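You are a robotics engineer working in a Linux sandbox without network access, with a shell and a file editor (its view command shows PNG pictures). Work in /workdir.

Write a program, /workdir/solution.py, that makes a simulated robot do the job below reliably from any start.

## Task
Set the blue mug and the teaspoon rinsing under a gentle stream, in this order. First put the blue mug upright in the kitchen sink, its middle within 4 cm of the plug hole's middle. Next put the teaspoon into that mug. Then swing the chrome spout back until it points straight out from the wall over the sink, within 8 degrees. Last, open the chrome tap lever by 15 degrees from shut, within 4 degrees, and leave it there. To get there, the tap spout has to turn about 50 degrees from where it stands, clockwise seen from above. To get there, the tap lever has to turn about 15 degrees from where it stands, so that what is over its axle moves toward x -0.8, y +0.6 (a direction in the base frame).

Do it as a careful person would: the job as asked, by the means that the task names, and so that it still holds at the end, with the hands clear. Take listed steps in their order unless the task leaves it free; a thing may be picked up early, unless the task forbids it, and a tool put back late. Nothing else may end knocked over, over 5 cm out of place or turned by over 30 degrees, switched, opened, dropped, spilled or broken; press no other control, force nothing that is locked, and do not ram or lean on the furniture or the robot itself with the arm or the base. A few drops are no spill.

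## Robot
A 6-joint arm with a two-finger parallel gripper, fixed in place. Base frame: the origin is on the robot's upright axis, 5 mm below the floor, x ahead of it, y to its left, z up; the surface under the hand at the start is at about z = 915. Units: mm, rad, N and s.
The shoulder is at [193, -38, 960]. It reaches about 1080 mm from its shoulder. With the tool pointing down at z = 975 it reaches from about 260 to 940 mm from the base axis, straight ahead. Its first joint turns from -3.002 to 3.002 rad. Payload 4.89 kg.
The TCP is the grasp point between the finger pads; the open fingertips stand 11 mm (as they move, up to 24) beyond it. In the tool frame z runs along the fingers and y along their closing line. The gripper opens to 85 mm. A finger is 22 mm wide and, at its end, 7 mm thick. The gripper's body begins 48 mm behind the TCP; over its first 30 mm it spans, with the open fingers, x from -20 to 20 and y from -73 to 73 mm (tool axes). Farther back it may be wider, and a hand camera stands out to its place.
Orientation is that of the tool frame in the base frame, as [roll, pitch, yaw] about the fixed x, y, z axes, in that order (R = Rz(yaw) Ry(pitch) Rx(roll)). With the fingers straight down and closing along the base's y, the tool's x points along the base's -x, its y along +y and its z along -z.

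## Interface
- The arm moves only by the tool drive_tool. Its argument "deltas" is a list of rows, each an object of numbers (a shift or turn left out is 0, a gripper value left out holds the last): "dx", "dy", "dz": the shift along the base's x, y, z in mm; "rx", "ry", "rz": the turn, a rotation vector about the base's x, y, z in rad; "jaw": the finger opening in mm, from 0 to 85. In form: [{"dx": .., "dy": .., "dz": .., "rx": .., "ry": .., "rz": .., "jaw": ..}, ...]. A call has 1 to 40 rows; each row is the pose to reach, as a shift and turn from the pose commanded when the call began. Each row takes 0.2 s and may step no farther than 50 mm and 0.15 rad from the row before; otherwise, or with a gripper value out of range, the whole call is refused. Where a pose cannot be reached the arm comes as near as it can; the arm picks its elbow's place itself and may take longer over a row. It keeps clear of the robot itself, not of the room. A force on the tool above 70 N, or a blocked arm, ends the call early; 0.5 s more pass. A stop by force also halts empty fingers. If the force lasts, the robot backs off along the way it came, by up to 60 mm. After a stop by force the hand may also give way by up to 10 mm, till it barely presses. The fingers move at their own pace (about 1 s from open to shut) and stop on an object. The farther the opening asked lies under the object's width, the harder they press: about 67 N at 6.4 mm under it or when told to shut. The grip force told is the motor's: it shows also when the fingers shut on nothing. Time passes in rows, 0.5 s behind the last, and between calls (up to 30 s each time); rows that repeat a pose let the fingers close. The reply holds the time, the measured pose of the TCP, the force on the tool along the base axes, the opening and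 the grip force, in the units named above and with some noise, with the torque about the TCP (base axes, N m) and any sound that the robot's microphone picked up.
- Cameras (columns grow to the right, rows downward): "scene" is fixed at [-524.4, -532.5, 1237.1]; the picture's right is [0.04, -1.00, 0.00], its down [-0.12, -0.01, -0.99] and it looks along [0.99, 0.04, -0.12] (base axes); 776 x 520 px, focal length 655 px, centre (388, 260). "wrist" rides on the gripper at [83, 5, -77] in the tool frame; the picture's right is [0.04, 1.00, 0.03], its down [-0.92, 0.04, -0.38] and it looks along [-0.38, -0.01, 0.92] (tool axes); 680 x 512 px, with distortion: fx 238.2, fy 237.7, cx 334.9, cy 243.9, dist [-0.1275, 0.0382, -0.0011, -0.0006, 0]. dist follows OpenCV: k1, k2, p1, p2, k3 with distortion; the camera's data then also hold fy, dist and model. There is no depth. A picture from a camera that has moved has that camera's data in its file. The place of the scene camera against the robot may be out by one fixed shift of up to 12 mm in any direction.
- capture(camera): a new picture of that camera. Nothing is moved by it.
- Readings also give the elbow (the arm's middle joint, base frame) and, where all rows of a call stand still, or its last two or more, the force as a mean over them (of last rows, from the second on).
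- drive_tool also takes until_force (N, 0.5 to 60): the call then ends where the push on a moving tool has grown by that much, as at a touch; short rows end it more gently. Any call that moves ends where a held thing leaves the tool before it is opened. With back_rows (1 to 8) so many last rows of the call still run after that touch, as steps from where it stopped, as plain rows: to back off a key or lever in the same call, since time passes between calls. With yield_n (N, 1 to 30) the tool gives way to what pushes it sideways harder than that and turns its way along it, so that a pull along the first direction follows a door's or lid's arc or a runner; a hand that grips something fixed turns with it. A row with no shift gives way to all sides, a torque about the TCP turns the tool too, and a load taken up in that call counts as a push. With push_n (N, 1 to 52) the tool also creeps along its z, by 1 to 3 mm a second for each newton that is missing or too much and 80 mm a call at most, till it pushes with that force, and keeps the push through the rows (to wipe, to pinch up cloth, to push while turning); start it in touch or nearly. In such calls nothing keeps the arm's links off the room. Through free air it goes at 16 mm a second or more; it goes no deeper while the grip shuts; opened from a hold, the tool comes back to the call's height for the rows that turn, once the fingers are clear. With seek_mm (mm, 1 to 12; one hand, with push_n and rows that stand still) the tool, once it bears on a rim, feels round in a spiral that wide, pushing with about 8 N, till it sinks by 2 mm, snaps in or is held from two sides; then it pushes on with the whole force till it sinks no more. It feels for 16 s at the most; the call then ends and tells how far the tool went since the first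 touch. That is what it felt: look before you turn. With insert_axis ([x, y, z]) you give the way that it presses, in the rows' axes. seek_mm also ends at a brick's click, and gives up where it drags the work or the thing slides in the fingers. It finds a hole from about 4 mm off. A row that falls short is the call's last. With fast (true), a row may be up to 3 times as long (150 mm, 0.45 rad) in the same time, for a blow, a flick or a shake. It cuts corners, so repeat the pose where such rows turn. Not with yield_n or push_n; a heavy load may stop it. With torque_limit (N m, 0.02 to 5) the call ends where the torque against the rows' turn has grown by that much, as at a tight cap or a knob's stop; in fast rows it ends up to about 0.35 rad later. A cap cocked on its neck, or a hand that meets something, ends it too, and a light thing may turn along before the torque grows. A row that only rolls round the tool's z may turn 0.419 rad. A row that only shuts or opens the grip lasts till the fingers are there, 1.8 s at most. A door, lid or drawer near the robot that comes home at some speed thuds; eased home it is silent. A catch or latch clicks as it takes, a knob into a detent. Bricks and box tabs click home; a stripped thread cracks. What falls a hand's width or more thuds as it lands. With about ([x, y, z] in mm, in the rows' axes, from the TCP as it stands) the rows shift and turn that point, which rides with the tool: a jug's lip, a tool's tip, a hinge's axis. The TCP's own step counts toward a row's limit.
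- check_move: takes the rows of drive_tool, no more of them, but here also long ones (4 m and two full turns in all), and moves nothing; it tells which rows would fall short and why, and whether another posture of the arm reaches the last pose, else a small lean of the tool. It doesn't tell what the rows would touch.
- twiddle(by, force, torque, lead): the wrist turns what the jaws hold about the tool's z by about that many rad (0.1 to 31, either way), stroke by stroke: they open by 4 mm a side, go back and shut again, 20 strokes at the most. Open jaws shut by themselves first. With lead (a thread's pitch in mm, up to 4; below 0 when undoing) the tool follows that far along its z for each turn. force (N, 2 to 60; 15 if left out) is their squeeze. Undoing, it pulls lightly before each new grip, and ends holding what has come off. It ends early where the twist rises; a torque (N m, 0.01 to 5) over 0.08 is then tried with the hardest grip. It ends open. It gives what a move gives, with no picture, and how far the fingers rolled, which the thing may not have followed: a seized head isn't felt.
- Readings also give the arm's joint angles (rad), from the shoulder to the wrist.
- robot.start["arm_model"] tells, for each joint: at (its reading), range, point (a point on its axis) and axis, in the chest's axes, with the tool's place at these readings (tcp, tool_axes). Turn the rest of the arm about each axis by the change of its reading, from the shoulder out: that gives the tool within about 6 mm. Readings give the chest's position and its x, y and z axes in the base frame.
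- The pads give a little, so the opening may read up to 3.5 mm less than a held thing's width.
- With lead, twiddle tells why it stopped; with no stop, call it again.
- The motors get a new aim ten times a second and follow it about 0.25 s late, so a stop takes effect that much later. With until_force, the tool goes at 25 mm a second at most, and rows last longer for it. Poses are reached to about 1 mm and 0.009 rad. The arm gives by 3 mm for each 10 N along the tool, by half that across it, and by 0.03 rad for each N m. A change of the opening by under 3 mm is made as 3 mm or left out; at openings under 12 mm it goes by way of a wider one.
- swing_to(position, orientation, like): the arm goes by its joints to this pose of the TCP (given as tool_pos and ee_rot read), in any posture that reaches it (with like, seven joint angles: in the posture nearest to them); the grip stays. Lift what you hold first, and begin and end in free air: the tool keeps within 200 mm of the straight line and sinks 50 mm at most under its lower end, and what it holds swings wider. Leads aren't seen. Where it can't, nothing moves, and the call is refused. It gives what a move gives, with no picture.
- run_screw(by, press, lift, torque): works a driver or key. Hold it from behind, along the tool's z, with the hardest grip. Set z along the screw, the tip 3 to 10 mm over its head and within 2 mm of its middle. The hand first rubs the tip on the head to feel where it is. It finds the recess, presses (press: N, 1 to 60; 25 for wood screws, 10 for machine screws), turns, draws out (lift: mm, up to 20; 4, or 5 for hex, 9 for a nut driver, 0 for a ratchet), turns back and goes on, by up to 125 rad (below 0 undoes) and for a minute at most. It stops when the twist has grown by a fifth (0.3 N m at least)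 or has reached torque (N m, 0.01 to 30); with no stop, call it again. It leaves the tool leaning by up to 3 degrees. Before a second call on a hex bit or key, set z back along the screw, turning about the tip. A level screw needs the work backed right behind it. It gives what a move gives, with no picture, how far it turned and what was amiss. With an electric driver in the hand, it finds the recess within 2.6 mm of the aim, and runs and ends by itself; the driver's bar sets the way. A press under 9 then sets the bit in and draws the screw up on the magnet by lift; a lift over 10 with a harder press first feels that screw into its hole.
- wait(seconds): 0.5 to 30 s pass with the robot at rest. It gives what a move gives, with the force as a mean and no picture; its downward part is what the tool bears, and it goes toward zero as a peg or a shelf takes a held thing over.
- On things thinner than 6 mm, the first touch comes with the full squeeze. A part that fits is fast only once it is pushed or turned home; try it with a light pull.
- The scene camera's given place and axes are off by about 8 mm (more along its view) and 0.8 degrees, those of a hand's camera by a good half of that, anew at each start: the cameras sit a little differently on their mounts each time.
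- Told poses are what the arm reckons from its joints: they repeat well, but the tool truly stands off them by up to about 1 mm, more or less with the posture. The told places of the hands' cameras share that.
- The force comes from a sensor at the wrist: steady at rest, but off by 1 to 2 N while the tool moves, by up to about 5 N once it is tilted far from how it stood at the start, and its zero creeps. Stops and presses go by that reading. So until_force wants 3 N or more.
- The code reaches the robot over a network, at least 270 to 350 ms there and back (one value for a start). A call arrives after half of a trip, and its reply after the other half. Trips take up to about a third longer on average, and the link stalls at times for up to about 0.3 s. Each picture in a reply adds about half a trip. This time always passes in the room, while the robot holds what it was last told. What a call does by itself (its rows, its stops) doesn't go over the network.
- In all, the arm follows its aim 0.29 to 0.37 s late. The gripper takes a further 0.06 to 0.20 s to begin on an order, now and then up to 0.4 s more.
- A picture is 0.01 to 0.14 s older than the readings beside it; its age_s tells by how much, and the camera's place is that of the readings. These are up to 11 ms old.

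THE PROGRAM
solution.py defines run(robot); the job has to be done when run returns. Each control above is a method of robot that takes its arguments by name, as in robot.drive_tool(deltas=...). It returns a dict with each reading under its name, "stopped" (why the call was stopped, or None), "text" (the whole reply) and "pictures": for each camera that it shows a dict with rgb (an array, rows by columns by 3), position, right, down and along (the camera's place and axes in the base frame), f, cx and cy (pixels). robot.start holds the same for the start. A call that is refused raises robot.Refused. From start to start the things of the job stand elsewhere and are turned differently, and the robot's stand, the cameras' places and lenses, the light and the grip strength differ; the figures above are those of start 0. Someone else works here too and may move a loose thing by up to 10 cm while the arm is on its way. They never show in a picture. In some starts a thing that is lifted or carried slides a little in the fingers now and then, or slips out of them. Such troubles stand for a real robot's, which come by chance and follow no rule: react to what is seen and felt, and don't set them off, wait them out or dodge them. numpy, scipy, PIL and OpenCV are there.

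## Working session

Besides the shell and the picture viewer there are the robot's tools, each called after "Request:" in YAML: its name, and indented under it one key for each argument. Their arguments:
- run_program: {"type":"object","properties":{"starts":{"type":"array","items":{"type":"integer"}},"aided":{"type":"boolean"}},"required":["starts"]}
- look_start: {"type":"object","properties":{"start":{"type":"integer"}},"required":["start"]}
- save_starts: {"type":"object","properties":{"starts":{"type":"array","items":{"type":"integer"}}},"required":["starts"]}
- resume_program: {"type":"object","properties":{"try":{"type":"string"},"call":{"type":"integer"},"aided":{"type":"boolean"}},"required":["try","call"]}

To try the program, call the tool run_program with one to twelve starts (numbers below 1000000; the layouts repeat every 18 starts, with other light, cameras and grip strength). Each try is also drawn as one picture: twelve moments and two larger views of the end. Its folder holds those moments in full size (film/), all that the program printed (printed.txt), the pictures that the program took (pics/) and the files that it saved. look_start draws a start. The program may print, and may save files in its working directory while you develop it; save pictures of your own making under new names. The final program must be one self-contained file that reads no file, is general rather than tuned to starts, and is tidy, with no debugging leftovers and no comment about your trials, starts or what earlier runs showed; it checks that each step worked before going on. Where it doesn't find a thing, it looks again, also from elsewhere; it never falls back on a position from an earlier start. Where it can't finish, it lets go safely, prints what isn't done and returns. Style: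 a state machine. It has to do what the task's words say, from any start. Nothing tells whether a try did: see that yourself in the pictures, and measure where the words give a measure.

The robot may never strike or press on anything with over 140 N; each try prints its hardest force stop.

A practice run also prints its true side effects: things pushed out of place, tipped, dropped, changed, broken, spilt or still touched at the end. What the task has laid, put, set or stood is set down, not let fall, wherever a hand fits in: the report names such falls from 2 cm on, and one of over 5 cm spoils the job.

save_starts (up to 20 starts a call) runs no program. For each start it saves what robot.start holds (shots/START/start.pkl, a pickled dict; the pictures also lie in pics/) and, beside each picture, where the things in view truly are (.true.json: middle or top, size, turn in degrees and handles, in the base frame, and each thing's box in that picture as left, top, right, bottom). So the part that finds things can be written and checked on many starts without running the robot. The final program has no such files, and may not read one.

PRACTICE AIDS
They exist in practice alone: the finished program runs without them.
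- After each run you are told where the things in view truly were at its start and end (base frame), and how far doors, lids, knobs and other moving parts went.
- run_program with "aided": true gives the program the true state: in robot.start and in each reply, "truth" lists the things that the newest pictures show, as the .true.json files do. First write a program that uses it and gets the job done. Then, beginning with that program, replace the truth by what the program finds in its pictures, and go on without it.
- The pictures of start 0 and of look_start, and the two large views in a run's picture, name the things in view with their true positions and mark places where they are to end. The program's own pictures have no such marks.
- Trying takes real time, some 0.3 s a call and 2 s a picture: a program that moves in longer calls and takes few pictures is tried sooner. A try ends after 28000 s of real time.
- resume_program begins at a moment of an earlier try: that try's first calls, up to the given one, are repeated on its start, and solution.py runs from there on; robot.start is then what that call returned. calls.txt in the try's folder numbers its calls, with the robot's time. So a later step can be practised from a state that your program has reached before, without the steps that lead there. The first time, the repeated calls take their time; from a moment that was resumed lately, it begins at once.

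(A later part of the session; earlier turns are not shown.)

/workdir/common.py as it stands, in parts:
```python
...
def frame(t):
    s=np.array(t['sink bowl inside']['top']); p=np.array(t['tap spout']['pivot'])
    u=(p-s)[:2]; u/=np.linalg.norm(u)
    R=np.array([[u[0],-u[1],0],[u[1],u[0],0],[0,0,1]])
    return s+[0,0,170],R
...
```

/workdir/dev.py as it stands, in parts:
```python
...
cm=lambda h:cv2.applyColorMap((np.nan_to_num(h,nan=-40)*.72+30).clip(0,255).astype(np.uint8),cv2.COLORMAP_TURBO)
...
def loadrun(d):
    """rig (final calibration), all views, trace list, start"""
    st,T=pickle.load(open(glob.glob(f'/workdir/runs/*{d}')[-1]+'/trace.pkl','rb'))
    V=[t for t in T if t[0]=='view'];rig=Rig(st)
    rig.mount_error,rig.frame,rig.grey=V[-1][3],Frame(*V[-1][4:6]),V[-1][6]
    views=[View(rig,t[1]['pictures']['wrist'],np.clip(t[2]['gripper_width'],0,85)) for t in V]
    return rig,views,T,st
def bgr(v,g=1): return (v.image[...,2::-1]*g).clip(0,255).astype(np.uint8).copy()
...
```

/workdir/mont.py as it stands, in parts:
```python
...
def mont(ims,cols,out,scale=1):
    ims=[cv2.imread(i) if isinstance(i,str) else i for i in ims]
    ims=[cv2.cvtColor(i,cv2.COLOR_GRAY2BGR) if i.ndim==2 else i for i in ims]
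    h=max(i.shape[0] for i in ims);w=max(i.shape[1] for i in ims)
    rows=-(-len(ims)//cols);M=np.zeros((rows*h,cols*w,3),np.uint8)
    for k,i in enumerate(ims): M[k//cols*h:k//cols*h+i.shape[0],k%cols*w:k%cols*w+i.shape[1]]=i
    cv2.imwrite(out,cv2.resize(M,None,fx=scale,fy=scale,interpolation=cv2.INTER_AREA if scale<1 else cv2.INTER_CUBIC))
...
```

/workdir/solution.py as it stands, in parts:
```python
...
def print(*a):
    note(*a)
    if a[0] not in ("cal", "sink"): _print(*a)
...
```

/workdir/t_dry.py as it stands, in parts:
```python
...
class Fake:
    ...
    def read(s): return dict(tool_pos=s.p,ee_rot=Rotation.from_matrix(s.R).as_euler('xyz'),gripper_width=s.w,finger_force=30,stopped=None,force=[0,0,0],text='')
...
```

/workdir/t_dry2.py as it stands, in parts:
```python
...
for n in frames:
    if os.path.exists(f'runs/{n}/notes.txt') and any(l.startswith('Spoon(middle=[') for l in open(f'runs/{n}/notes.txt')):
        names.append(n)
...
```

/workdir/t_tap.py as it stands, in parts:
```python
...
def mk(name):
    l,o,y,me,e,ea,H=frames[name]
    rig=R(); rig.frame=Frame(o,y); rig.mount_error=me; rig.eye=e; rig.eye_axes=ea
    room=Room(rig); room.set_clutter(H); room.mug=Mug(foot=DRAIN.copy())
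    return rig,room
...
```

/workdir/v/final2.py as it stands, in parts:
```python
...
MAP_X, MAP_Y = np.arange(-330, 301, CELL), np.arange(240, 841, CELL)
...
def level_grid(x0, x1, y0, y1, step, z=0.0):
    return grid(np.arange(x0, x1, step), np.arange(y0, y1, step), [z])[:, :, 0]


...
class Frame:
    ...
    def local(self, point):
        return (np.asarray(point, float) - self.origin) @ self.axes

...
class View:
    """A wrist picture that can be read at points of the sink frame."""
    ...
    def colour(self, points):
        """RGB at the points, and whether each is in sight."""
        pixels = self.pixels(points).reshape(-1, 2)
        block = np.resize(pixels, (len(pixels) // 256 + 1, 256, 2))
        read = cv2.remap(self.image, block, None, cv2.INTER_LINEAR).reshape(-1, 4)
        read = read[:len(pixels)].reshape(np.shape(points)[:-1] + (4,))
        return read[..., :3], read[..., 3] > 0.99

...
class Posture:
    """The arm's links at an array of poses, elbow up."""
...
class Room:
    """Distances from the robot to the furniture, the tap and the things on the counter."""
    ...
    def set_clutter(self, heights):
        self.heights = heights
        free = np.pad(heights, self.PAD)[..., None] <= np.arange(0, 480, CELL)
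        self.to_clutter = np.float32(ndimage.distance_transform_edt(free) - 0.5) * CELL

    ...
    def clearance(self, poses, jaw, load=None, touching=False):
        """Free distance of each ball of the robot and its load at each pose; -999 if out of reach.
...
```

Request:
run_program:
  starts: [7213,7212,7209]

```text
start 7213: the program ran to its end; ended at 372 s after 256 calls; force stops 0; side effects: none; picture: runs/020_start7213/film.png
truly, at the start (base frame, mm): mug middle [506.0, 360.0, 951.0], turned 180.0 degrees; sink bowl inside top [701.0, -193.0, 734.0], turned -84.0 degrees; teaspoon middle [458.0, 123.0, 911.0], turned -24.0 degrees; tap spout middle [891.0, -233.0, 1176.0], turned to 50.0 degrees (shut 0.0, open 60.0); tap lever middle [941.0, -228.0, 975.0], turned to 0.0 degrees (shut 0.0, open 40.0)
truly, at the end (base frame, mm): mug middle [711.0, -194.0, 781.0], turned -168.0 degrees; sink bowl inside top [701.0, -193.0, 734.0], turned -84.0 degrees; teaspoon middle [724.0, -198.0, 798.0], turned 64.0 degrees; tap spout middle [857.0, -176.0, 1176.0], turned to -0.7 degrees (shut 0.0, open 60.0); tap lever middle [935.0, -229.0, 975.0], turned to 15.6 degrees (shut 0.0, open 40.0); lid middle [594.0, 203.0, 1028.0], turned 32.0 degrees; stain powder tub middle [594.0, 203.0, 966.0], turned 32.0 degrees
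truly, parts that move: tap spout turns from 0 (shut) to 60 (open) degrees: 50 at the start, -0.7 to 50.2 on the way, -0.7 at the end; tap lever turns from 0 (shut) to 40 (open) degrees: 0 at the start, 0 to 15.6 on the way, 15.6 at the end; second spray bottle trigger turns from 0 (shut) to 20 (open) degrees: -0 at the start, -0 to -0 on the way, -0 at the end; kettle lid turns from 0 (shut) to 82 (open) degrees: -0 at the start, -0 to -0 on the way, -0 at the end; kettle switch turns from 0 (shut) to 14 (open) degrees: 0 at the start, 0 to 0 on the way, 0 at the end; toaster lever slides from 0 (shut) to 76 (open) mm: -0 at the start, -0 to -0 on the way, -0 at the end; toaster browning dial turns from 0 (shut) to 250 (open) degrees: 100 at the start, 100 to 100 on the way, 100 at the end; toaster cancel button slides from 0 (shut) to 2 (open) mm: -0 at the start, -0 to -0 on the way, -0 at the end
Done.

start 7212: the program ran to its end; ended at 509 s after 374 calls; force stops 0; side effects: my can tipped; my can was pushed out of place; picture: runs/020_start7212/film.png
truly, at the start (base frame, mm): mug middle [658.0, 256.0, 962.0], turned 10.0 degrees; sink bowl inside top [679.0, -224.0, 745.0], turned -92.0 degrees; teaspoon middle [447.0, 201.0, 922.0], turned -177.0 degrees; tap spout middle [862.0, -290.0, 1187.0], turned to 50.0 degrees (shut 0.0, open 60.0); tap lever middle [912.0, -292.0, 987.0], turned to 0.0 degrees (shut 0.0, open 40.0); energy drink can middle [590.0, 100.0, 976.0], turned 9.0 degrees
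truly, at the end (base frame, mm): mug middle [727.0, -220.0, 792.0], turned 11.0 degrees; sink bowl inside top [679.0, -224.0, 745.0], turned -92.0 degrees; teaspoon middle [702.0, -228.0, 809.0], turned 40.0 degrees; tap spout middle [836.0, -227.0, 1187.0], turned to -1.5 degrees (shut 0.0, open 60.0); tap lever middle [907.0, -291.0, 986.0], turned to 15.8 degrees (shut 0.0, open 40.0); energy drink can middle [621.0, -169.0, 778.0], turned 1.0 degrees; paperback middle [789.0, 126.0, 1004.0], turned -108.0 degrees
truly, parts that move: tap spout turns from 0 (shut) to 60 (open) degrees: 50 at the start, -1.5 to 50.2 on the way, -1.5 at the end; tap lever turns from 0 (shut) to 40 (open) degrees: 0 at the start, 0 to 15.8 on the way, 15.8 at the end; kettle switch turns from 0 (shut) to 14 (open) degrees: -0 at the start, -0 to 0.2 on the way, -0 at the end; kettle lid turns from 0 (shut) to 82 (open) degrees: -0 at the start, -0 to -0 on the way, -0 at the end; toaster browning dial turns from 0 (shut) to 250 (open) degrees: 100 at the start, 100 to 100 on the way, 100 at the end; toaster lever slides from 0 (shut) to 76 (open) mm: -0 at the start, -0 to -0 on the way, -0 at the end; toaster cancel button slides from 0 (shut) to 2 (open) mm: -0 at the start, -0 to -0 on the way, -0 at the end; sandwich press switch turns from -7 (shut) to 7 (open) degrees: -7 at the start, -7 to -7 on the way, -7 at the end
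Done.

start 7209: the program ran to its end; ended at 497 s after 350 calls; force stops 0; side effects: none; picture: runs/020_start7209/film.png
truly, at the start (base frame, mm): mug middle [546.0, 307.0, 951.0], turned -65.0 degrees; sink bowl inside top [677.0, -190.0, 733.0], turned -84.0 degrees; teaspoon middle [378.0, 154.0, 910.0], turned -90.0 degrees; tap spout middle [867.0, -231.0, 1176.0], turned to 50.0 degrees (shut 0.0, open 60.0); tap lever middle [917.0, -227.0, 975.0], turned to 0.0 degrees (shut 0.0, open 40.0)
truly, at the end (base frame, mm): mug middle [715.0, -203.0, 781.0], turned -65.0 degrees; sink bowl inside top [677.0, -190.0, 733.0], turned -84.0 degrees; tap spout middle [834.0, -175.0, 1176.0], turned to 0.1 degrees (shut 0.0, open 60.0); tap lever middle [912.0, -227.0, 974.0], turned to 15.8 degrees (shut 0.0, open 40.0); paperback middle [661.0, 158.0, 992.0], turned 152.0 degrees
truly, parts that move: tap spout turns from 0 (shut) to 60 (open) degrees: 50 at the start, 0.1 to 50 on the way, 0.1 at the end; tap lever turns from 0 (shut) to 40 (open) degrees: 0 at the start, 0 to 15.8 on the way, 15.8 at the end; kettle lid turns from 0 (shut) to 82 (open) degrees: -0 at the start, -0 to -0 on the way, -0 at the end; kettle switch turns from 0 (shut) to 14 (open) degrees: 0 at the start, 0 to 0 on the way, 0 at the end; toaster browning dial turns from 0 (shut) to 250 (open) degrees: 100 at the start, 100 to 100 on the way, 100 at the end; toaster lever slides from 0 (shut) to 76 (open) mm: -0 at the start, -0 to -0 on the way, -0 at the end; toaster cancel button slides from 0 (shut) to 2 (open) mm: -0 at the start, -0 to -0 on the way, -0 at the end; sandwich press switch turns from -7 (shut) to 7 (open) degrees: -7 at the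 start, -7 to -7 on the way, -7 at the end
Done.
```

View /workdir/runs/020_start7212/film.png

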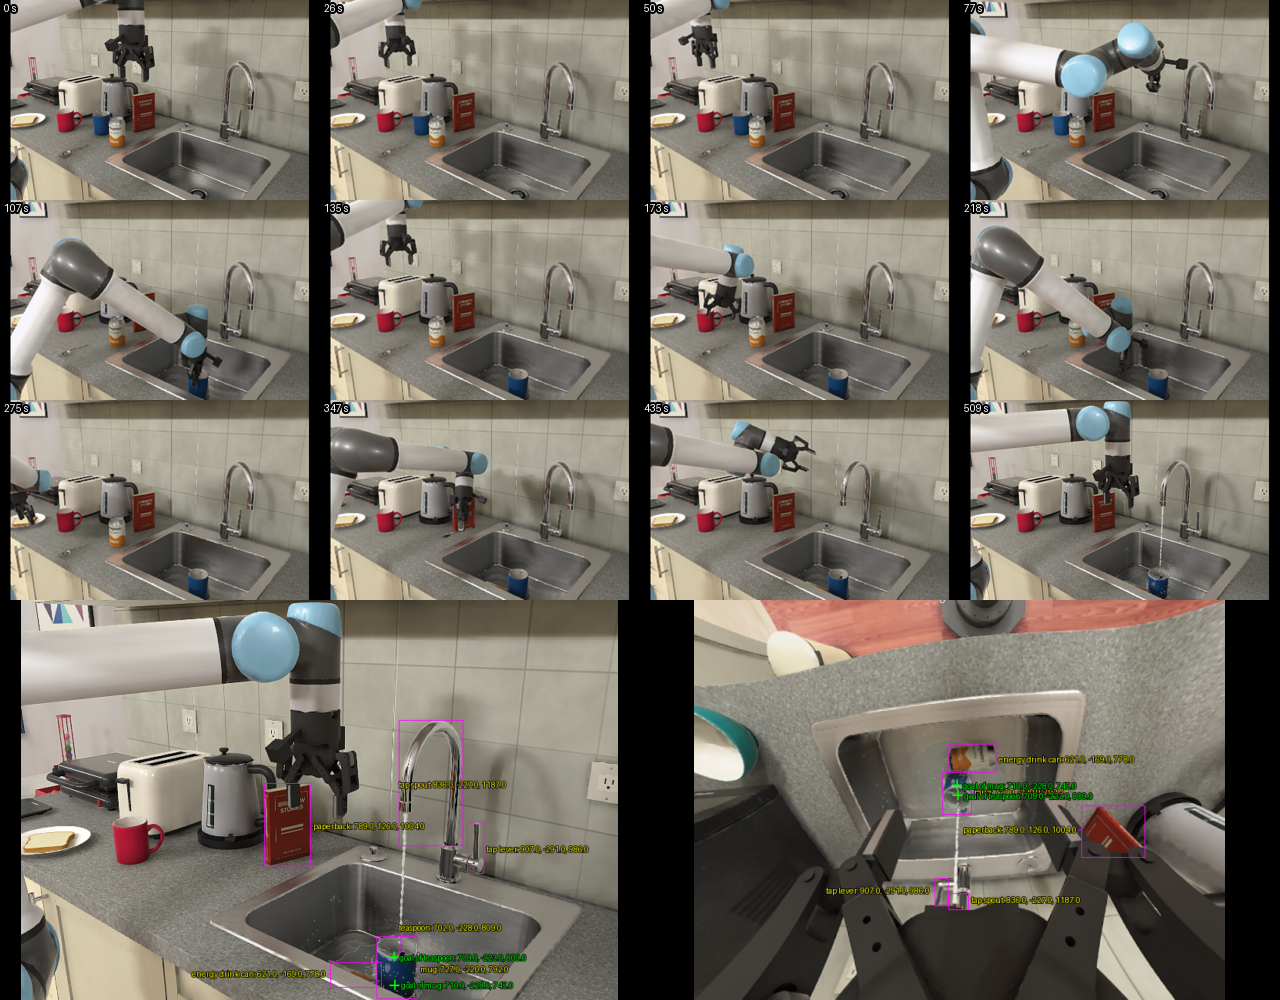

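```bash
cd /workdir && awk '/STATE FIND_MUG/{p=1} /STATE CHECK_SPOUT/{p=0} p' runs/020_start7212/notes.txt | sed 's/Spoon(middle=/S/g; s/Mug(foot=/M/; s/STATE //; s/  */ /g' | cut -c1-190 | grep -v "jaw 85"; cat src/d_stereo.py
```

```text
FIND_MUG
M[-57.3 473.78 0. ] radius=37.93 height=92.39 handle=0.21 score=0.67)
PICK_MUG
choose 103 114 59.667 50.987 [-91.95 466.41 86.39 0. 0. 1.78]
 mv t 82.7 3 [-91.63 466.17 162.04 -0. 0. 1.78] jaw 36.0 35.5 0.1 [-0.5, -0.4, 0.1] 
 view 19 [-92.25 466.55 124.54 0. -0. 1.78]
M[-55.9 472.56 0. ] radius=37.93 height=92.39 handle=0.28 score=0.49)
 mv t 87.4 9 [-90.39 465.02 85.84 -0. 0. 1.79] jaw 36.0 35.5 0.1 [-0.5, -0.5, 0.2] 
 mv t 89.7 3 [-90.89 465.1 86.74 0. -0. 1.79] jaw 0.0 6.5 63.0 [-1.2, 0.7, 2.1] 
 mv t 91.7 5 [-91.5 465.28 131.04 -0. 0. 1.79] jaw 0.0 6.5 62.6 [-0.2, -0.5, -3.1] 
 view 20 [-91.5 465.28 131.04 -0. 0. 1.79]
lifted M[-55.43 472.5 45. ] radius=37.93 height=92.39 handle=0.14 score=0.7)
PLACE_MUG
choose 23 24 115.905 90.195 [ -4.99 -7.46 -48.26 0. -0. 1.79]
 mv t 100.1 33 [ -3.94 -7.68 130.94 0.01 -0. 1.79] jaw 0.0 6.5 62.0 [-0.6, -0.4, -3.1] 
 mv t 102.9 9 [ -5.18 -6.73 -47.36 -0. -0. 1.79] jaw 0.0 6.5 62.7 [-0.2, 0.2, -2.3] 
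 mv t 107.1 21 [ -4.13 -8.09 -83.56 0.01 -0.01 1.79] jaw 0.0 6.5 62.2 [0.4, -0.5, -0.9] stopped in row 17: the force on the tool changed by as much as was asked; the commanded pose now lies 
mug down [ 0.86 -0.63 -35.3 0.01 -0.01 0. ]
 mv t 108.3 1 [ -4.33 -8. -83.66 0.01 -0.01 1.8 ] jaw 0.0 6.5 62.5 [-0.5, -0.3, 1.8] 
 mv t 110.7 3 [ -4.53 -7.9 -83.66 0.01 -0.01 1.8 ] jaw 36.0 35.9 0.0 [-0.1, -0.4, 0.2] 
CHECK_MUG
choose 941 1260 163.065 49.688 [-68.44 39.41 44.55 0.19 -0.46 1.97]
 view 21 [-68.66 39.02 44.54 0.2 -0.46 1.96]
choose 1003 1260 163.065 31.298 [-19.06 135.03 7.23 -0.47 -0.18 1.94]
 view 22 [-18.69 135.38 7.74 -0.47 -0.18 1.95]
M[ 30.78 0.74 -170. ] radius=37.72 height=89.43 handle=0.28 score=0.53)
FIND_SPOON
 view 23 [ 19.64 129.65 279.94 0.22 -0.38 1.4 ]
 view 24 [ 49.74 199.68 299.64 -0. -0.52 1.39]
 view 25 [-59.68 340.04 354.84 -0. -0.53 1.4 ]
 view 26 [-150.41 350.58 340.34 0.01 -0. 1.4 ]
 view 27 [-149.8 469.88 339.74 -0.01 0. 1.4 ]
 view 28 [-149.71 589.66 339.74 -0. -0. 1.4 ]
 view 29 [-150.89 700.29 340.24 -0. -0. 1.4 ]
 view 30 [-188.75 659.61 340.14 0.01 -0. -0. ]
 view 31 [-60.43 619.79 355.24 -0. -0.52 -1.39]
 view 32 [-60.52 480.3 354.84 0. -0.52 -1.39]
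 view 33 [-59.57 339.94 355.44 0. -0.53 -1.4 ]
 view 34 [-190.32 500.25 339.74 0. -0.01 -0. ]
 view 35 [-189.82 349.97 340.64 0. 0. 0. ]
guess S[-250. 414. 0.] yaw=3.25 score=0.2) S[ 56. 668. 0.] yaw=5.86 score=0.11) S[-202. 304. 0.] yaw=4.5 score=0.06)
choose 1135 1260 222.24 48.046 [-188.38 438.53 127.68 0.27 0.12 0.95]
 view 36 [-188.61 438.77 126.64 0.27 0.12 0.95]
choose 1123 1260 222.662 114.121 [-247.27 457.72 137.05 0.17 -0.25 1.12]
 view 37 [-246.63 457.7 137.64 0.17 -0.25 1.12]
close S[-248. 412. 0.] yaw=3.19 score=0.28) S[-248.07 414.05 0. ] yaw=3.24 score=0.28)
choose 602 1260 144.054 37.665 [143.24 242.26 79.11 0.47 0.08 -0.88]
 view 38 [142.45 242.64 78.44 0.47 0.09 -0.87]
choose 886 1260 140.401 45.933 [107.12 239.93 91.06 0.43 -0.21 -0.97]
 view 39 [107.64 239.69 91.54 0.43 -0.21 -0.97]
close S[112. 396. 0.] yaw=6.02 score=0.32) S[106.31 399.36 0. ] yaw=5.96 score=0.23)
choose 1003 1260 145.773 32.041 [ 6.14 265.01 95.42 0.23 0.19 -0.88]
 view 40 [ 6.38 264.46 95.54 0.23 0.19 -0.88]
choose 1179 1260 144.074 52.826 [-62.51 424.66 122.97 0. 0. 1.65]
 view 41 [-62.65 425.49 122.64 -0. 0. 1.64]
close S[-84. 264. 0.] yaw=0.1 score=0.17) S[-79.88 264.37 0. ] yaw=0.02 score=0.26)
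choose 1100 1260 194.596 34.906 [-183.49 388.4 136.1 0.27 0.12 1.48]
 view 42 [-183.29 388.33 136.24 0.28 0.12 1.48]
choose 1108 1260 207.336 88.572 [-243.98 403.13 129.32 0.17 -0.25 1.65]
 view 43 [-244.46 403.14 129.34 0.17 -0.24 1.64]
close S[-248. 412. 0.] yaw=3.19 score=0.25) S[-247.29 413.96 0. ] yaw=3.22 score=0.33)
choose 938 1260 144.106 61.581 [-13.49 138.4 -33.9 0.27 0.12 1.48]
 view 44 [-13.39 138.07 -34.36 0.27 0.13 1.48]
choose 892 1260 144.147 43.119 [-37.27 143.72 -32.95 0.17 -0.25 1.12]
 view 45 [-37. 143.43 -32.66 0.17 -0.25 1.12]
close S[ 14. 204. -170.] yaw=3.19 score=0.07) S[ 8.51 204.53 -170. ] yaw=3.28 score=0.32)
choose 723 1260 144.259 54.147 [ 48.36 133.12 -30.47 0.27 0.12 2. ]
 view 46 [ 47.93 133.07 -30.46 0.27 0.13 2. ]
choose 1055 1260 138.823 38.798 [ -9.61 142.81 -51.58 0.17 -0.25 2.17]
 view 47 [ -9.07 143.13 -50.56 0.17 -0.25 2.17]
close S[ 160. 132. -170.] yaw=4.76 score=0.22) S[ 164.91 124.93 -170. ] yaw=4.64 score=0.31)
choose 241 1260 67.052 33.668 [ 38.5 -45.33 -38.66 0.11 0.05 2. ]
 view 48 [ 38.25 -45.69 -39.56 0.12 0.05 2. ]
choose 545 1260 118.128 30.799 [ 26.02 -46.87 -40.68 0.17 -0.25 1.65]
 view 49 [ 26.16 -46.03 -40.46 0.17 -0.25 1.65]
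close S[ 160. -102. -170.] yaw=1.47 score=0.17) S[ 160.45 -95.27 -170. ] yaw=1.57 score=0.22)
choose 422 1260 113.975 31.054 [-51.64 -66.88 -30.47 0.27 0.12 2. ]
 view 50 [-52.52 -67.47 -30.76 0.27 0.12 2. ]
choose 601 1260 116.023 57.974 [-37.27 -56.28 -32.95 0.17 -0.25 1.12]
 view 51 [-36.61 -56.39 -32.96 0.17 -0.24 1.13]
close S[ -14. 8. -170.] yaw=1.52 score=0.08) S[ -9.07 5.36 -170. ] yaw=1.37 score=0.13)
choose 1167 1260 197.691 40.674 [-148.38 544.53 127.68 0.27 0.12 0.95]
 view 52 [-148.99 544.66 128.34 0.27 0.12 0.95]
choose 1197 1260 206.04 51.03 [-207.27 563.72 137.05 0.17 -0.25 1.12]
 view 53 [-206.51 563.61 136.44 0.17 -0.25 1.12]
close S[-178. 616. 0.] yaw=2.57 score=0.04) S[-178.84 619.28 0. ] yaw=2.54 score=0.11)
choose 803 1260 122.417 53.181 [-102.62 530.12 137.05 0.27 0.12 2.52]
 view 54 [-102.75 530.41 136.94 0.27 0.12 2.53]
choose 1087 1260 152.507 33.729 [-129.61 562.81 118.42 0.17 -0.25 2.17]
 view 55 [-130.12 562.65 118.94 0.17 -0.25 2.17]
close S[-170. 430. 0.] yaw=3.46 score=0.06) S[-173.28 429.2 0. ] yaw=3.52 score=0.1)
choose 186 1260 65.819 48.478 [ 46.74 429.58 233.6 0.65 -0.06 2. ]
 view 56 [ 47.08 429.43 233.74 0.64 -0.06 2. ]
choose 476 1260 102.617 31.32 [-31.46 517.16 77.08 0.37 -0.54 2.69]
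 view 57 [-31.72 516.96 77.34 0.37 -0.53 2.69]
close S[124. 444. 0.] yaw=6.07 score=0.1) S[132.69 437.99 0. ] yaw=5.9 score=0.28)
choose 523 1260 105.779 45.449 [-111.99 642.11 177.09 0.27 0.12 3.05]
 view 58 [-112.17 642.25 176.64 0.27 0.13 3.05]
choose 827 1260 118.786 47.108 [-152.12 665.55 163.72 0.07 -0.1 3.22]
 view 59 [-151.96 666.23 163.94 0.07 -0.1 3.22]
close S[-160. 596. 0.] yaw=0.0 score=0.15) S[-164.41 597.47 0. ] yaw=0.04 score=0.14)
choose 1079 1260 176.127 89.611 [-287.44 653.9 118.42 0.3 -0.03 3.05]
 view 60 [-286.79 653.48 117.64 0.3 -0.03 3.04]
choose 1195 1260 176.987 75.917 [-312.33 658.56 98.85 0.17 -0.25 3.22]
 view 61 [-312.37 658.06 99.74 0.16 -0.24 3.22]
close S[-216. 784. 0.] yaw=3.4 score=0.18) S[-221.44 785.16 0. ] yaw=3.32 score=0.18)
PICK_SPOON
choose 20 40 44.938 25.387 [-211.07 416.99 25.38 -0.05 0.61 0.08]
 mv t 274.6 3 [-312.47 658.06 99.74 0.16 -0.24 3.22] jaw 70.0 69.9 0.2 [0.4, -0.2, 0.7] 
 mv t 277.6 3 [-312.57 658.05 99.74 0.16 -0.24 3.22] jaw 50.0 50.0 0.0 [0.5, -0.3, 0.9] 
 mv t 280.6 3 [-312.47 658.06 99.74 0.16 -0.24 3.22] jaw 30.0 30.0 0.0 [0.5, -0.3, 0.8] 
DRAG_SPOON
drag [37.59 13.68 0. ] 26.0
choose 328 432 48.715 31.207 [-145.37 432.64 78.36 0. -0.09 3.14]
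 mv t 299.3 3 [-312.57 658.05 99.74 0.16 -0.24 3.22] jaw 0.0 0.0 50.6 [0.4, -0.3, 0.8] 
 mv t 307.9 34 [-178.31 419.53 26.94 -0.01 -0.09 3.14] jaw 0.0 0.0 52.0 [0.1, -0.3, 0.8] stopped in row 25: the force on the tool changed by as much as was asked; the commanded pose now lies
press [ 0.29 0.57 -1.61 -0.01 0. 0. ]
 mv t 311.0 11 [-141.08 433.17 26.34 -0.01 -0.09 3.14] jaw 0.0 0.0 52.6 [-1.8, -1.8, 7.3] 
FIND_SPOON
choose 1096 1260 200.393 78.662 [-252.32 437.76 137.05 0.27 0.12 2.52]
 view 62 [-252.72 437.86 136.84 0.28 0.13 2.52]
choose 1171 1260 212.922 80.768 [-304.33 443.16 107.27 0.17 -0.25 2.69]
 view 63 [-304.64 443.2 108.24 0.17 -0.25 2.69]
close S[-209.7 425.64 0. ] yaw=3.19 score=0.33) S[-209.6 423.74 0. ] yaw=3.12 score=0.28)
PICK_SPOON
choose 22 40 36.71 23.488 [-179.98 423.15 25.64 0.01 0.35 3.12]
 mv t 325.1 3 [-304.74 443.2 108.04 0.17 -0.25 2.7 ] jaw 70.0 69.9 0.0 [0.2, -0.3, 1.0] 
 view 64 [-165.51 422.49 82.24 0. 0.35 3.12]
S[-209.28 428.62 0. ] yaw=3.23 score=0.49)
 mv t 330.9 3 [-165.62 422.68 82.44 0. 0.35 3.11] jaw 30.0 30.0 0.0 [-0.4, -0.9, -0.6] 
 mv t 336.3 30 [-179.85 431.68 25.44 -0.03 0.35 3.23] jaw 30.0 30.0 0.0 [-0.4, -1.0, 0.5] stopped in row 23: the force on the tool changed by as much as was asked; the commanded pose now lie
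touch [-0.08 0.51 -0.2 -0. 0. 0. ]
 mv t 338.7 3 [-179.74 431.38 25.94 -0.03 0.35 3.23] jaw 0.0 8.0 62.9 [-0.1, -0.6, 2.1] 
 mv t 341.1 7 [-166.06 432.37 82.74 -0.03 0.35 3.23] jaw 0.0 8.0 62.7 [-0.3, -0.7, -0.5] 
 view 65 [-166.06 432.37 82.74 -0.03 0.35 3.23]
PLACE_SPOON
choose 24 72 19.933 19.933 [ 26.62 -3.6 -67.72 -0.59 0.59 0.79]
 mv t 347.0 21 [-72.69 203.78 112.74 -0.32 0.47 1.98] jaw 0.0 7.6 62.3 [-0.1, -1.7, -1.2] thud
 mv t 351.9 20 [ 16.37 -13.36 142.14 -0.6 0.59 0.78] jaw 0.0 7.6 62.6 [-0.1, -2.5, -1.4] 
 mv t 353.9 5 [ 16.9 -14.14 50.64 -0.59 0.59 0.79] jaw 0.0 7.6 62.5 [-0.2, -2.5, -0.9] 
 view 66 [ 16.9 -14.14 50.64 -0.59 0.59 0.79]
target M[-144. -189. -170.] radius=39.0 height=95.0 handle=0.0 score=0.0) 1.0
 mv t 361.9 36 [ 26.43 -3.59 -69.46 -0.58 0.59 0.79] jaw 0.0 7.6 63.1 [0.1, -2.9, -0.3] stopped in row 33: the force on the tool changed by as much as was asked; the commanded pose now lies 
spoon down [-0.19 0.01 -1.74 0.01 -0. 0. ]
 mv t 363.9 3 [ 26.33 -3.59 -69.36 -0.58 0.59 0.79] jaw 30.0 30.0 0.0 [-0.2, -2.7, -0.9] 
CHECK_SPOON
choose 941 1260 178.086 125.419 [-1.88 24.03 74.77 0.19 -0.46 0.92]
 view 67 [-2.37 23.79 74.84 0.19 -0.46 0.93]
choose 1047 1260 178.083 44.403 [ 52.44 125.08 26.45 -0.47 -0.18 0.89]
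 view 68 [ 52.71 125.34 25.84 -0.46 -0.18 0.89]
M[ 29.87 -0.16 -170. ] radius=38.37 height=94.34 handle=0.28 score=0.41)
choose 1204 1260 161.822 96.01 [53.15 62.76 66.16 0. -0.1 1.05]
 view 69 [53.27 62.52 66.74 -0. -0.1 1.05]
bottom 1.643


PINHOLE = np.array([[110.0, 0, 180], [0, 110.0, 130], [0, 0, 1]])
PINHOLE_RAYS = np.dstack([grid(np.arange(220), np.arange(360))[..., ::-1],
                          np.ones((220, 360))]) @ np.linalg.inv(PINHOLE).T


def stereo_image(view):
    """A small pinhole picture in channels that compare well: brightness, two hues and fine detail."""
    place, axes = view.camera()
    small = cv2.remap(blur(view.image, 0.9), view.pixels(place + 500 * PINHOLE_RAYS @ axes), None, cv2.INTER_LINEAR)
    rgb, seen = view.colour(level_grid(-300, 0, 280, 700, 10))
    grey = np.median(rgb[seen] if seen.sum() > 50 else small[small[..., 3] > 0.99, :3], 0)
    red, green, blue = np.moveaxis(np.log(small[..., :3] / grey + 0.2), -1, 0)
    bright = (red + green + blue) / 3
    channels = np.dstack([bright * 0.5, red - green, blue - green, np.tanh((bright - blur(bright, 2)) * 12) * 0.2])
    return (np.clip(channels * 160 + 128.5, 1, 255) * (small[..., 3:] > 0.99)).astype(np.uint8)


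def smooth_costs(costs, small=0.03, large=0.45):
    """Semi-global smoothing of a cost volume (rows, columns, levels)."""
    total = np.zeros_like(costs)
    for turned, out in ((costs, total), (costs.swapaxes(0, 1), total.swapaxes(0, 1))):
        for order in (range(len(turned)), reversed(range(len(turned)))):
            run = np.zeros_like(turned[0])
            for k in order:
                best = np.minimum(run, large)
                best[:, 1:] = np.minimum(best[:, 1:], run[:, :-1] + small)
                best[:, :-1] = np.minimum(best[:, :-1], run[:, 1:] + small)
                run = turned[k] + best
                run -= run.min(1, keepdims=True)
                out[k] += run
    return total


def sweep_heights(view, image, others):
    """The height that each pinhole pixel sees, by sweeping level planes through (view, image) pairs."""
    place, axes = view.camera()
    to_ray = axes.T @ np.linalg.inv(PINHOLE)
    usable = ((PINHOLE_RAYS @ axes)[..., 2] < -0.25) & (image[..., 0] > 0)
    levels = place[2] * (1 - 1 / np.r_[np.arange(0.28, 2, 0.04), np.arange(2, 4.6, 0.07)])
    cameras = [other.camera() for other, _ in others]
    costs = []
    for level in levels:
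        best = second = np.full(usable.shape, 0.25, np.float32)
        for (other_place, other_axes), (_, other_image) in zip(cameras, others):
            across = np.eye(3) + np.outer(place - other_place, UP) / (level - place[2])
            there = cv2.warpPerspective(other_image, PINHOLE @ other_axes @ across @ to_ray, usable.shape[::-1],
                                        flags=cv2.INTER_LINEAR | cv2.WARP_INVERSE_MAP)
            differs = np.minimum(cv2.transform(cv2.absdiff(there, image), np.ones((1, 4))), 56)
            cost = cv2.boxFilter(differs, cv2.CV_32F, (3, 3)) / 160
            best, second = np.minimum(best, cost), np.minimum(second, np.maximum(best, cost))
        costs.append((best + second) * usable)
    return np.where(usable, levels[smooth_costs(np.dstack(costs)).argmin(-1)], np.nan).astype(np.float32)


def height_seen(view, points):
    """The height of whatever the view sees in the direction of each point (nan if unknown)."""
    place, axes = view.camera()
    seen = (points.reshape(len(points), -1, 3) - place) @ (PINHOLE @ axes).T
    pixels = np.float32(np.where(seen[..., 2:] > 1, seen[..., :2] / np.maximum(seen[..., 2:], 1), -1))
    return cv2.remap(view.heights, pixels, None, cv2.INTER_NEAREST, borderValue=np.nan).reshape(points.shape[:-1])


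def map_clutter(views):
    """Heights and footprints of what stands beside the sink. What is hidden from the views counts as solid."""
    images = [stereo_image(view) for view in views]
    places = np.array([view.camera()[0] for view in views])
    cells = grid(MAP_X, MAP_Y, np.arange(18, TALLEST, CELL))
    through, onto, facing = (np.zeros(cells.shape[:3]) for _ in range(3))
    for view, image, place in zip(views, images, places):
        gaps = np.linalg.norm(places - place, axis=1)
        partners = [k for k in np.argsort(gaps) if gaps[k] > 45][:5]
        view.heights = sweep_heights(view, image, [(views[k], images[k]) for k in partners])
        over = cells[..., 2] - height_seen(view, cells)
        through += over > 10
        onto += (over <= 10) & (over > -20)
        facing += np.isfinite(over)
    solid = ((through <= onto) | (through <= 0.2 * facing)) & (facing > 0)
    underpinned = np.cumsum(solid, 2) > 0.25 * np.arange(1, solid.shape[2] + 1)
    parts, _ = ndimage.label(solid)
    standing = np.isin(parts, parts[..., 0]) & solid & underpinned
    heights = ndimage.median_filter((standing * cells[..., 2]).max(2), 3)
    return heights * (heights > 26), ndimage.median_filter(solid[..., 1:3].all(2), 3)
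```

```bash
cd /workdir && python3 - <<'E'
exec(open('dev.py').read())
rig,views,T,st=loadrun('020_start7212')
M=[t for t in T if t[0]=='map']
c=rig.frame.local([590,100,976]);print(c)
i,j=int((c[0]-MAP_X[0])/6),int((c[1]-MAP_Y[0])/6)
ims=[]
for m in M:
    print(m[1][i-8:i+9,j-8:j+9].astype(int))
    ims.append(cv2.resize(cm(m[1]),None,fx=4.8,fy=4.8,interpolation=0))
mont(ims+[bgr(views[26]),bgr(views[65])],2,'v/a.png',0.9)
for t in T:
    if t[0]=='move' and 341<t[4]['time']<352: print(t[4]['time']); print(t[1][::2])
E
```

```text
[-101.41  318.02   60.64]
[[  0   0   0   0   0   0   0   0   0   0   0   0   0   0   0   0   0]
 [  0   0   0   0   0   0   0   0   0   0   0   0   0   0   0   0   0]
 [  0   0   0   0   0   0   0   0   0   0   0   0   0   0   0   0   0]
 [  0   0   0   0   0  54  96 108 108 108 108 108   0   0   0   0   0]
 [  0   0   0   0  54 108 114 114 120 126 126 114 108   0   0   0   0]
 [  0   0   0  54 108 114 114 120 126 126 126 126 114 108   0   0   0]
 [  0   0   0 102 108 114 114 120 126 126 126 126 114 108   0   0   0]
 [  0   0   0 102 114 114 114 120 126 126 126 126 114 114  78   0   0]
 [  0   0  48 102 114 114 114 114 126 126 126 126 114 114  78   0   0]
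 [  0   0  54 102 114 114 114 114 114 126 126 126 114 114  78   0   0]
 [  0   0  54 102 108 114 114 114 114 114 126 114 114 108  54   0   0]
 [  0   0  54  84 102 108 108 108 114 114 114 114 108  96   0   0   0]
 [  0   0   0  66  90 102 108 108 108 102 102 102  96  54   0   0   0]
 [  0   0   0   0  66  90  96  96 102  96  72  72  54   0   0   0   0]
 [  0   0   0   0   0   0   0   0  42  42  42  36   0   0   0   0   0]
 [  0   0   0   0   0   0   0   0   0   0   0   0   0   0   0   0   0]
 [  0   0   0   0   0   0   0   0   0   0   0   0   0   0   0   0   0]]
[[  0   0   0   0   0   0   0   0   0   0   0   0   0   0   0   0   0]
 [  0   0   0   0   0   0   0   0   0   0   0   0   0   0   0   0   0]
 [  0   0   0   0   0   0   0   0   0   0   0   0   0   0   0   0   0]
 [  0   0   0   0   0  54  96 108 108 108 108 108   0   0   0   0   0]
 [  0   0   0   0  54 108 114 120 120 120 126 120 108   0   0   0   0]
 [  0   0   0  54 108 114 120 120 126 126 126 126 120  66   0   0   0]
 [  0   0   0  96 108 114 120 126 126 126 126 126 120 108  54   0   0]
 [  0   0   0 102 108 114 120 126 126 126 126 126 120 120  66   0   0]
 [  0   0  30 102 108 114 120 120 126 126 126 120 120 114  66   0   0]
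 [  0   0  30 102 108 120 120 120 120 120 120 120 120 108  66   0   0]
 [  0   0  42 102 108 114 114 114 108 108 120 114 108 102   0   0   0]
 [  0   0  42  78 108 108 108 108 108 108 108 108 108  66   0   0   0]
 [  0   0   0  66  90 108 108 108 108 108 108 108  66   0   0   0   0]
 [  0   0   0   0  66  90  96  96  96  96  96  66  48   0   0   0   0]
 [  0   0   0   0   0   0   0   0  54  54  54  48   0   0   0   0   0]
 [  0   0   0   0   0   0   0   0   0  30  30   0   0   0   0   0   0]
 [  0   0   0   0   0   0   0   0   0   0   0   0   0   0   0   0   0]]
341.1
[[-179.75  431.28   35.79   -0.03    0.35    3.23]
 [-177.04  431.41   53.16   -0.03    0.35    3.23]
 [-171.59  431.88   68.2    -0.03    0.35    3.23]
 [-166.14  432.35   83.23   -0.03    0.35    3.23]]
347.0
[[-161.61  421.5    84.2    -0.05    0.36    3.17]
 [-152.7   399.74   87.1    -0.07    0.37    3.05]
 [-143.79  377.99   90.01   -0.1     0.38    2.93]
 [-134.88  356.23   92.91   -0.13    0.39    2.81]
 [-125.96  334.48   95.81   -0.15    0.4     2.7 ]
 [-117.05  312.72   98.72   -0.18    0.41    2.58]
 [-108.14  290.97  101.62   -0.21    0.43    2.46]
 [ -99.23  269.21  104.53   -0.24    0.44    2.34]
 [ -90.32  247.46  107.43   -0.26    0.45    2.22]
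 [ -81.41  225.7   110.34   -0.29    0.46    2.1 ]
 [ -72.5   203.95  113.24   -0.32    0.47    1.98]]
351.9
[[-68.04 193.07 114.69  -0.33   0.48   1.92]
 [-59.13 171.32 117.6   -0.36   0.49   1.8 ]
 [-50.22 149.56 120.5   -0.39   0.5    1.68]
 [-41.31 127.81 123.41  -0.41   0.52   1.56]
 [-32.4  106.05 126.31  -0.44   0.53   1.44]
 [-23.48  84.3  129.21  -0.47   0.54   1.32]
 [-14.57  62.54 132.12  -0.49   0.55   1.21]
 [ -5.66  40.79 135.02  -0.52   0.56   1.09]
 [  3.25  19.03 137.93  -0.55   0.57   0.97]
 [ 12.16  -2.72 140.83  -0.58   0.59   0.85]]
```

View /workdir/v/a.png

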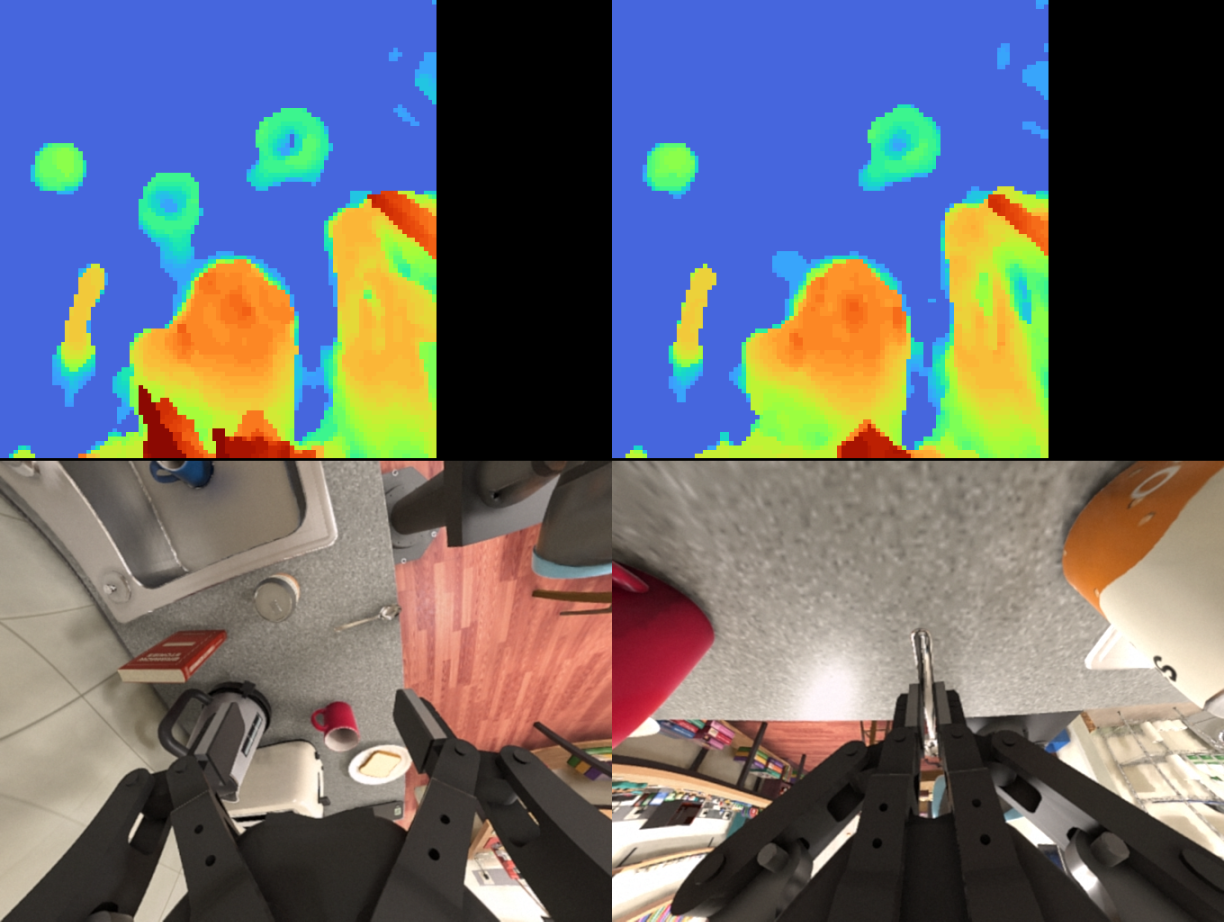

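```bash
cd /workdir && python3 - <<'E'
exec(open('dev.py').read())
rig,views,T,st=loadrun('020_start7212')
M=[t for t in T if t[0]=='map']
room=Room(rig); room.set_clutter(M[-1][1])
for p in ([-166.06,432.37,82.74,-0.03,0.35,3.23],[-312.37,658.06,99.74,0.16,-0.24,3.22],[-211.07,416.99,25.38,-0.05,0.61,0.08]):
    p=np.array([p]); P=Posture(rig.frame,p); print(room.clearance(p,0).min(),P.roll,P.reached,P.wrist,P.elbow,P.forearm_end)
# failed drags
rig2,v2,T2,st2=loadrun('020_start7213')
import json
d='runs/019_start7213/pics/'
ims=[]
for n in (145,163,178,193,208,222,236,251):
    p=json.load(open(d+f'{n}_wrist.json')); p['rgb']=cv2.imread(d+f'{n}_wrist.png')[...,::-1]
    v=View(rig2,p,85)
    rgb,seen=v.colour(level_grid(-340,-80,240,500,0.8,4))
    ims.append(rgb[...,::-1].astype(np.uint8))
mont(ims,4,'v/a.png')
E
sed -n '215,300p' runs/020_start7212/calls.txt | awk '{printf "%s:%s ", $2,substr($4,1,2)}'; echo; sed -n '96,215p' src/e_things.py
```

```text
-999.0 [-3.05] [False] [[-83.09 439.48 309.96]] [[-519.51  219.67  455.18]] [[-150.22  290.23  344.21]]
70.7835468527895 [-2.48] [ True] [[-369.65  619.87  331.74]] [[-610.13  215.07  468.99]] [[-349.15  456.33  303.62]]
-2.3631809402714303 [0.07] [ True] [[-72.5  428.35 223.45]] [[-482.74  223.4   443.5 ]] [[-131.06  282.6   280.77]]
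284.4:ch 284.7:ch 285.0:ch 285.5:ch 285.8:ch 286.0:ch 286.5:ch 286.8:ch 287.0:ch 287.5:ch 287.8:ch 288.1:ch 288.5:ch 288.8:ch 289.0:ch 289.5:ch 289.8:ch 290.1:ch 290.5:ch 290.8:ch 291.1:ch 291.6:ch 291.9:ch 292.1:ch 292.6:ch 292.9:ch 293.2:ch 293.6:ch 293.9:ch 294.2:ch 294.6:ch 294.9:ch 295.2:ch 295.6:ch 295.9:ch 296.2:ch 296.7:ch 296.9:ch 299.3:dr 299.6:ch 302.0:dr 307.9:dr 311.0:dr 313.2:dr 313.5:ch 316.3:dr 319.1:dr 319.3:ca 319.8:ch 321.8:dr 322.1:ca 325.1:dr 325.4:ch 328.1:dr 328.4:ca 330.9:dr 336.3:dr 338.7:dr 341.1:dr 341.3:ca 341.8:ch 347.0:dr 351.9:dr 353.9:dr 354.2:ca 361.9:dr 363.9:dr 367.5:dr 367.8:ch 371.2:dr 373.6:dr 373.9:ca 374.4:ch 376.9:dr 377.1:ca 378.0:ch 380.1:dr 380.4:ca 380.9:ch 383.7:dr 384.0:ca 384.5:ch 387.7:dr 387.9:ca 388.4:ch 390.6:dr 
def handle_half_width(along):
    return np.interp(along, [-70, -55, 15, 25], [4.5, 5.5, 2.5, 3.0])


def spoon_outside(along, across):
    """About how far points (spoon axes) lie outside the outline of the handle and of the bowl."""
    handle = np.maximum(np.abs(across) - handle_half_width(along), np.abs(along + 23) - 47)
    bowl = (np.hypot((along - 47) / 23, across / 14.5) - 1) * 17
    return handle, bowl


def spoon_evidence(views, plane, step):
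    """The edge field and how odd the shade is for its surroundings, as means over the views."""
    total, count = np.zeros(plane.shape[:2] + (3,)), np.full(plane.shape[:2], 0.05)
    for view in views:
        shade, seen = view.shade(plane)
        seen = ndimage.minimum_filter(seen, 5)
        if view.heights is not None:
            seen &= ~(height_seen(view, plane) > plane[..., 2] + 30)
        if seen.sum() < 500:
            continue
        slope = np.hypot(*np.gradient(blur(shade, 1.2 / step)))
        field = edge_field(view, plane, 1.2 / step, 3.0 * np.median(slope[seen]) + 0.002 * step)
        coarse = np.uint8(np.clip(shade * 100 - 420, 0, 255))
        odd = np.abs(blur(coarse, 1.0 / step) - cv2.medianBlur(coarse, int(26 / step) | 1))
        odd = odd ** 2 / (odd ** 2 + (4 * np.median(odd[seen]) + 2) ** 2) - 0.08
        to_eye = view.camera()[0] - plane
        weight = seen * (to_eye[..., 2] / np.linalg.norm(to_eye, axis=-1)) ** 3
        total += np.dstack([field, odd]) * weight[..., None]
        count += weight
    evidence = np.float32(total / count[..., None])
    # The sink's rim and the counter's edge run through the whole plane, which a spoon doesn't.
    for axis in (0, 1):
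        evidence -= np.median(evidence, axis, keepdims=True)
    return evidence


def search_spoons(views, bounds, level, taken_up):
    """Likely spoons, best first, with their middles within bounds (x0, x1, y0, y1) on this level.

    The bowl may reach under another thing, but the handle has to lie where the level isn't taken up."""
    step, half = 2.0, 44
    plane = level_grid(*(np.array(bounds) + np.array([-1, 1, -1, 1]) * half * step), step, level + 7)
    evidence, free = spoon_evidence(views, plane, step), np.float32(~taken_up(plane))
    odd = evidence[..., 2] * (0.5 + 0.5 * free)
    offsets = np.mgrid[-half:half + 1, -half:half + 1] * step
    yaws, scores = np.radians(np.arange(0, 360, 3.0)), []

    def mean_over(image, mask):
        return cv2.matchTemplate(image, np.float32(mask / mask.sum()), cv2.TM_CCORR)

    for yaw in yaws:
        along, across = np.tensordot(about_z(yaw)[:2, :2].T, offsets, 1)
        handle, bowl = spoon_outside(along, across)
        around = np.abs(np.minimum(handle, bowl) - 10) < 5
        streaky = free * (evidence @ np.float32([*-0.5 * heading(2 * yaw)[:2], 0.6]))
        parts = []
        for image, outside, pieces in ((streaky, handle, [np.abs(along - mid) < 16 for mid in (-56, -24, 8)]),
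                                       (odd, bowl, [across > 4, across < -4])):
            background = mean_over(image, around & (outside < 15))
            parts += [mean_over(image, piece * np.clip((2 - outside) / step, 0, 1)) - background for piece in pieces]
        scores.append(np.prod(np.clip(parts, 0.01, 0.5), 0) ** (1 / len(parts)))
    scores, middles = np.array(scores), plane[half:-half, half:-half] - 7 * UP
    spoons = []
    for _ in range(3):
        k, i, j = np.unravel_index(scores.argmax(), scores.shape)
        spoons.append(Spoon(middles[i, j], yaws[k], float(scores[k, i, j])))
        scores[:, np.linalg.norm(middles - middles[i, j], axis=-1) < 60] = 0
    return spoons


def border_score(view, points, outward, weak):
    """For each point of an outline: 1 if the shade changes across it and not outside it, and whether it is seen."""
    pixel = np.linalg.norm(points - view.camera()[0], axis=-1, keepdims=True) / view.rig.focal[0]
    (inner, outer, beyond), seen = view.shade(points + np.multiply.outer([-1.4, 1.4, 4.2], outward * pixel))
    seen = seen.all(0)
    return (np.tanh(np.abs(inner - outer) / weak) - np.tanh(np.abs(outer - beyond) / weak)) * seen, seen


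def spoon_top(along):
    """Height of the spoon's upper edge over what it lies on."""
    return np.interp(along, [-70, -20, 10, 25, 70], [3.0, 8.0, 13.0, 11.0, 10.0])


def spoon_score(views, spoon):
    """How well the spoon's outline shows in the views."""
    along, round_bowl = np.linspace(-66, 20, 30), np.linspace(0.1, 2.7, 16)
    half = np.c_[np.r_[-70, -70, along, 47 + 23 * np.cos(round_bowl)],
                 np.r_[0.8, 2.4, handle_half_width(along), 14.5 * np.sin(round_bowl)]]
    normals = np.r_[np.pi, np.pi, 0 * along + np.pi / 2, np.arctan2(23 * np.sin(round_bowl), 14.5 * np.cos(round_bowl))]
    half = np.c_[half, spoon_top(half[:, 0]) - 0.5]
    points = spoon.middle + np.r_[half, half * [1, -1, 1]] @ about_z(spoon.yaw).T
    outward = heading(np.r_[normals, -normals] + spoon.yaw)
    score, seen = np.mean([border_score(view, points, outward, 0.25) for view in views], (0, 2))
    return score / max(seen, 0.6)


def fit_spoon(views, spoon):
    """The spoon as close views show it within a centimetre of where it is expected."""
    def changed(by):
        return Spoon(spoon.middle + about_z(spoon.yaw) @ np.r_[by[:2], 0], spoon.yaw + by[2] / 60)

    def misfit(by):
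        return -spoon_score(views, changed(by))

    rough = optimize.brute(misfit, [slice(-6, 7, 3), slice(-7.5, 8, 1.5), slice(-8, 9, 2)], finish=None)
    best = descend(misfit, rough, 1.0)
    return replace(changed(best), score=-misfit(best))


def held_bowl_score(view, middle, axes):
    """How well the bowl of a spoon with these axes (rows) shows before the smooth sink; 1 if it is hidden."""
    flat = level_grid(29, 81, -24, 25, 1.0, 10.0)
    outside = spoon_outside(flat[..., 0], flat[..., 1])[1]
    scores = []
    for shift in grid([-5, 0, 5], [-2, 2], [-5, 0, 5]).reshape(-1, 3):
        shade, seen = view.shade(middle + (flat + shift) @ axes)
        streaks = np.tanh(blur(np.abs(np.gradient(blur(shade, 0.5), axis=1)), 0.8) / 0.08)
        scores.append(streaks[outside < 0.5].mean() - streaks[np.abs(outside - 6) < 3].mean() if seen.all() else 1.0)
    return max(scores)
```

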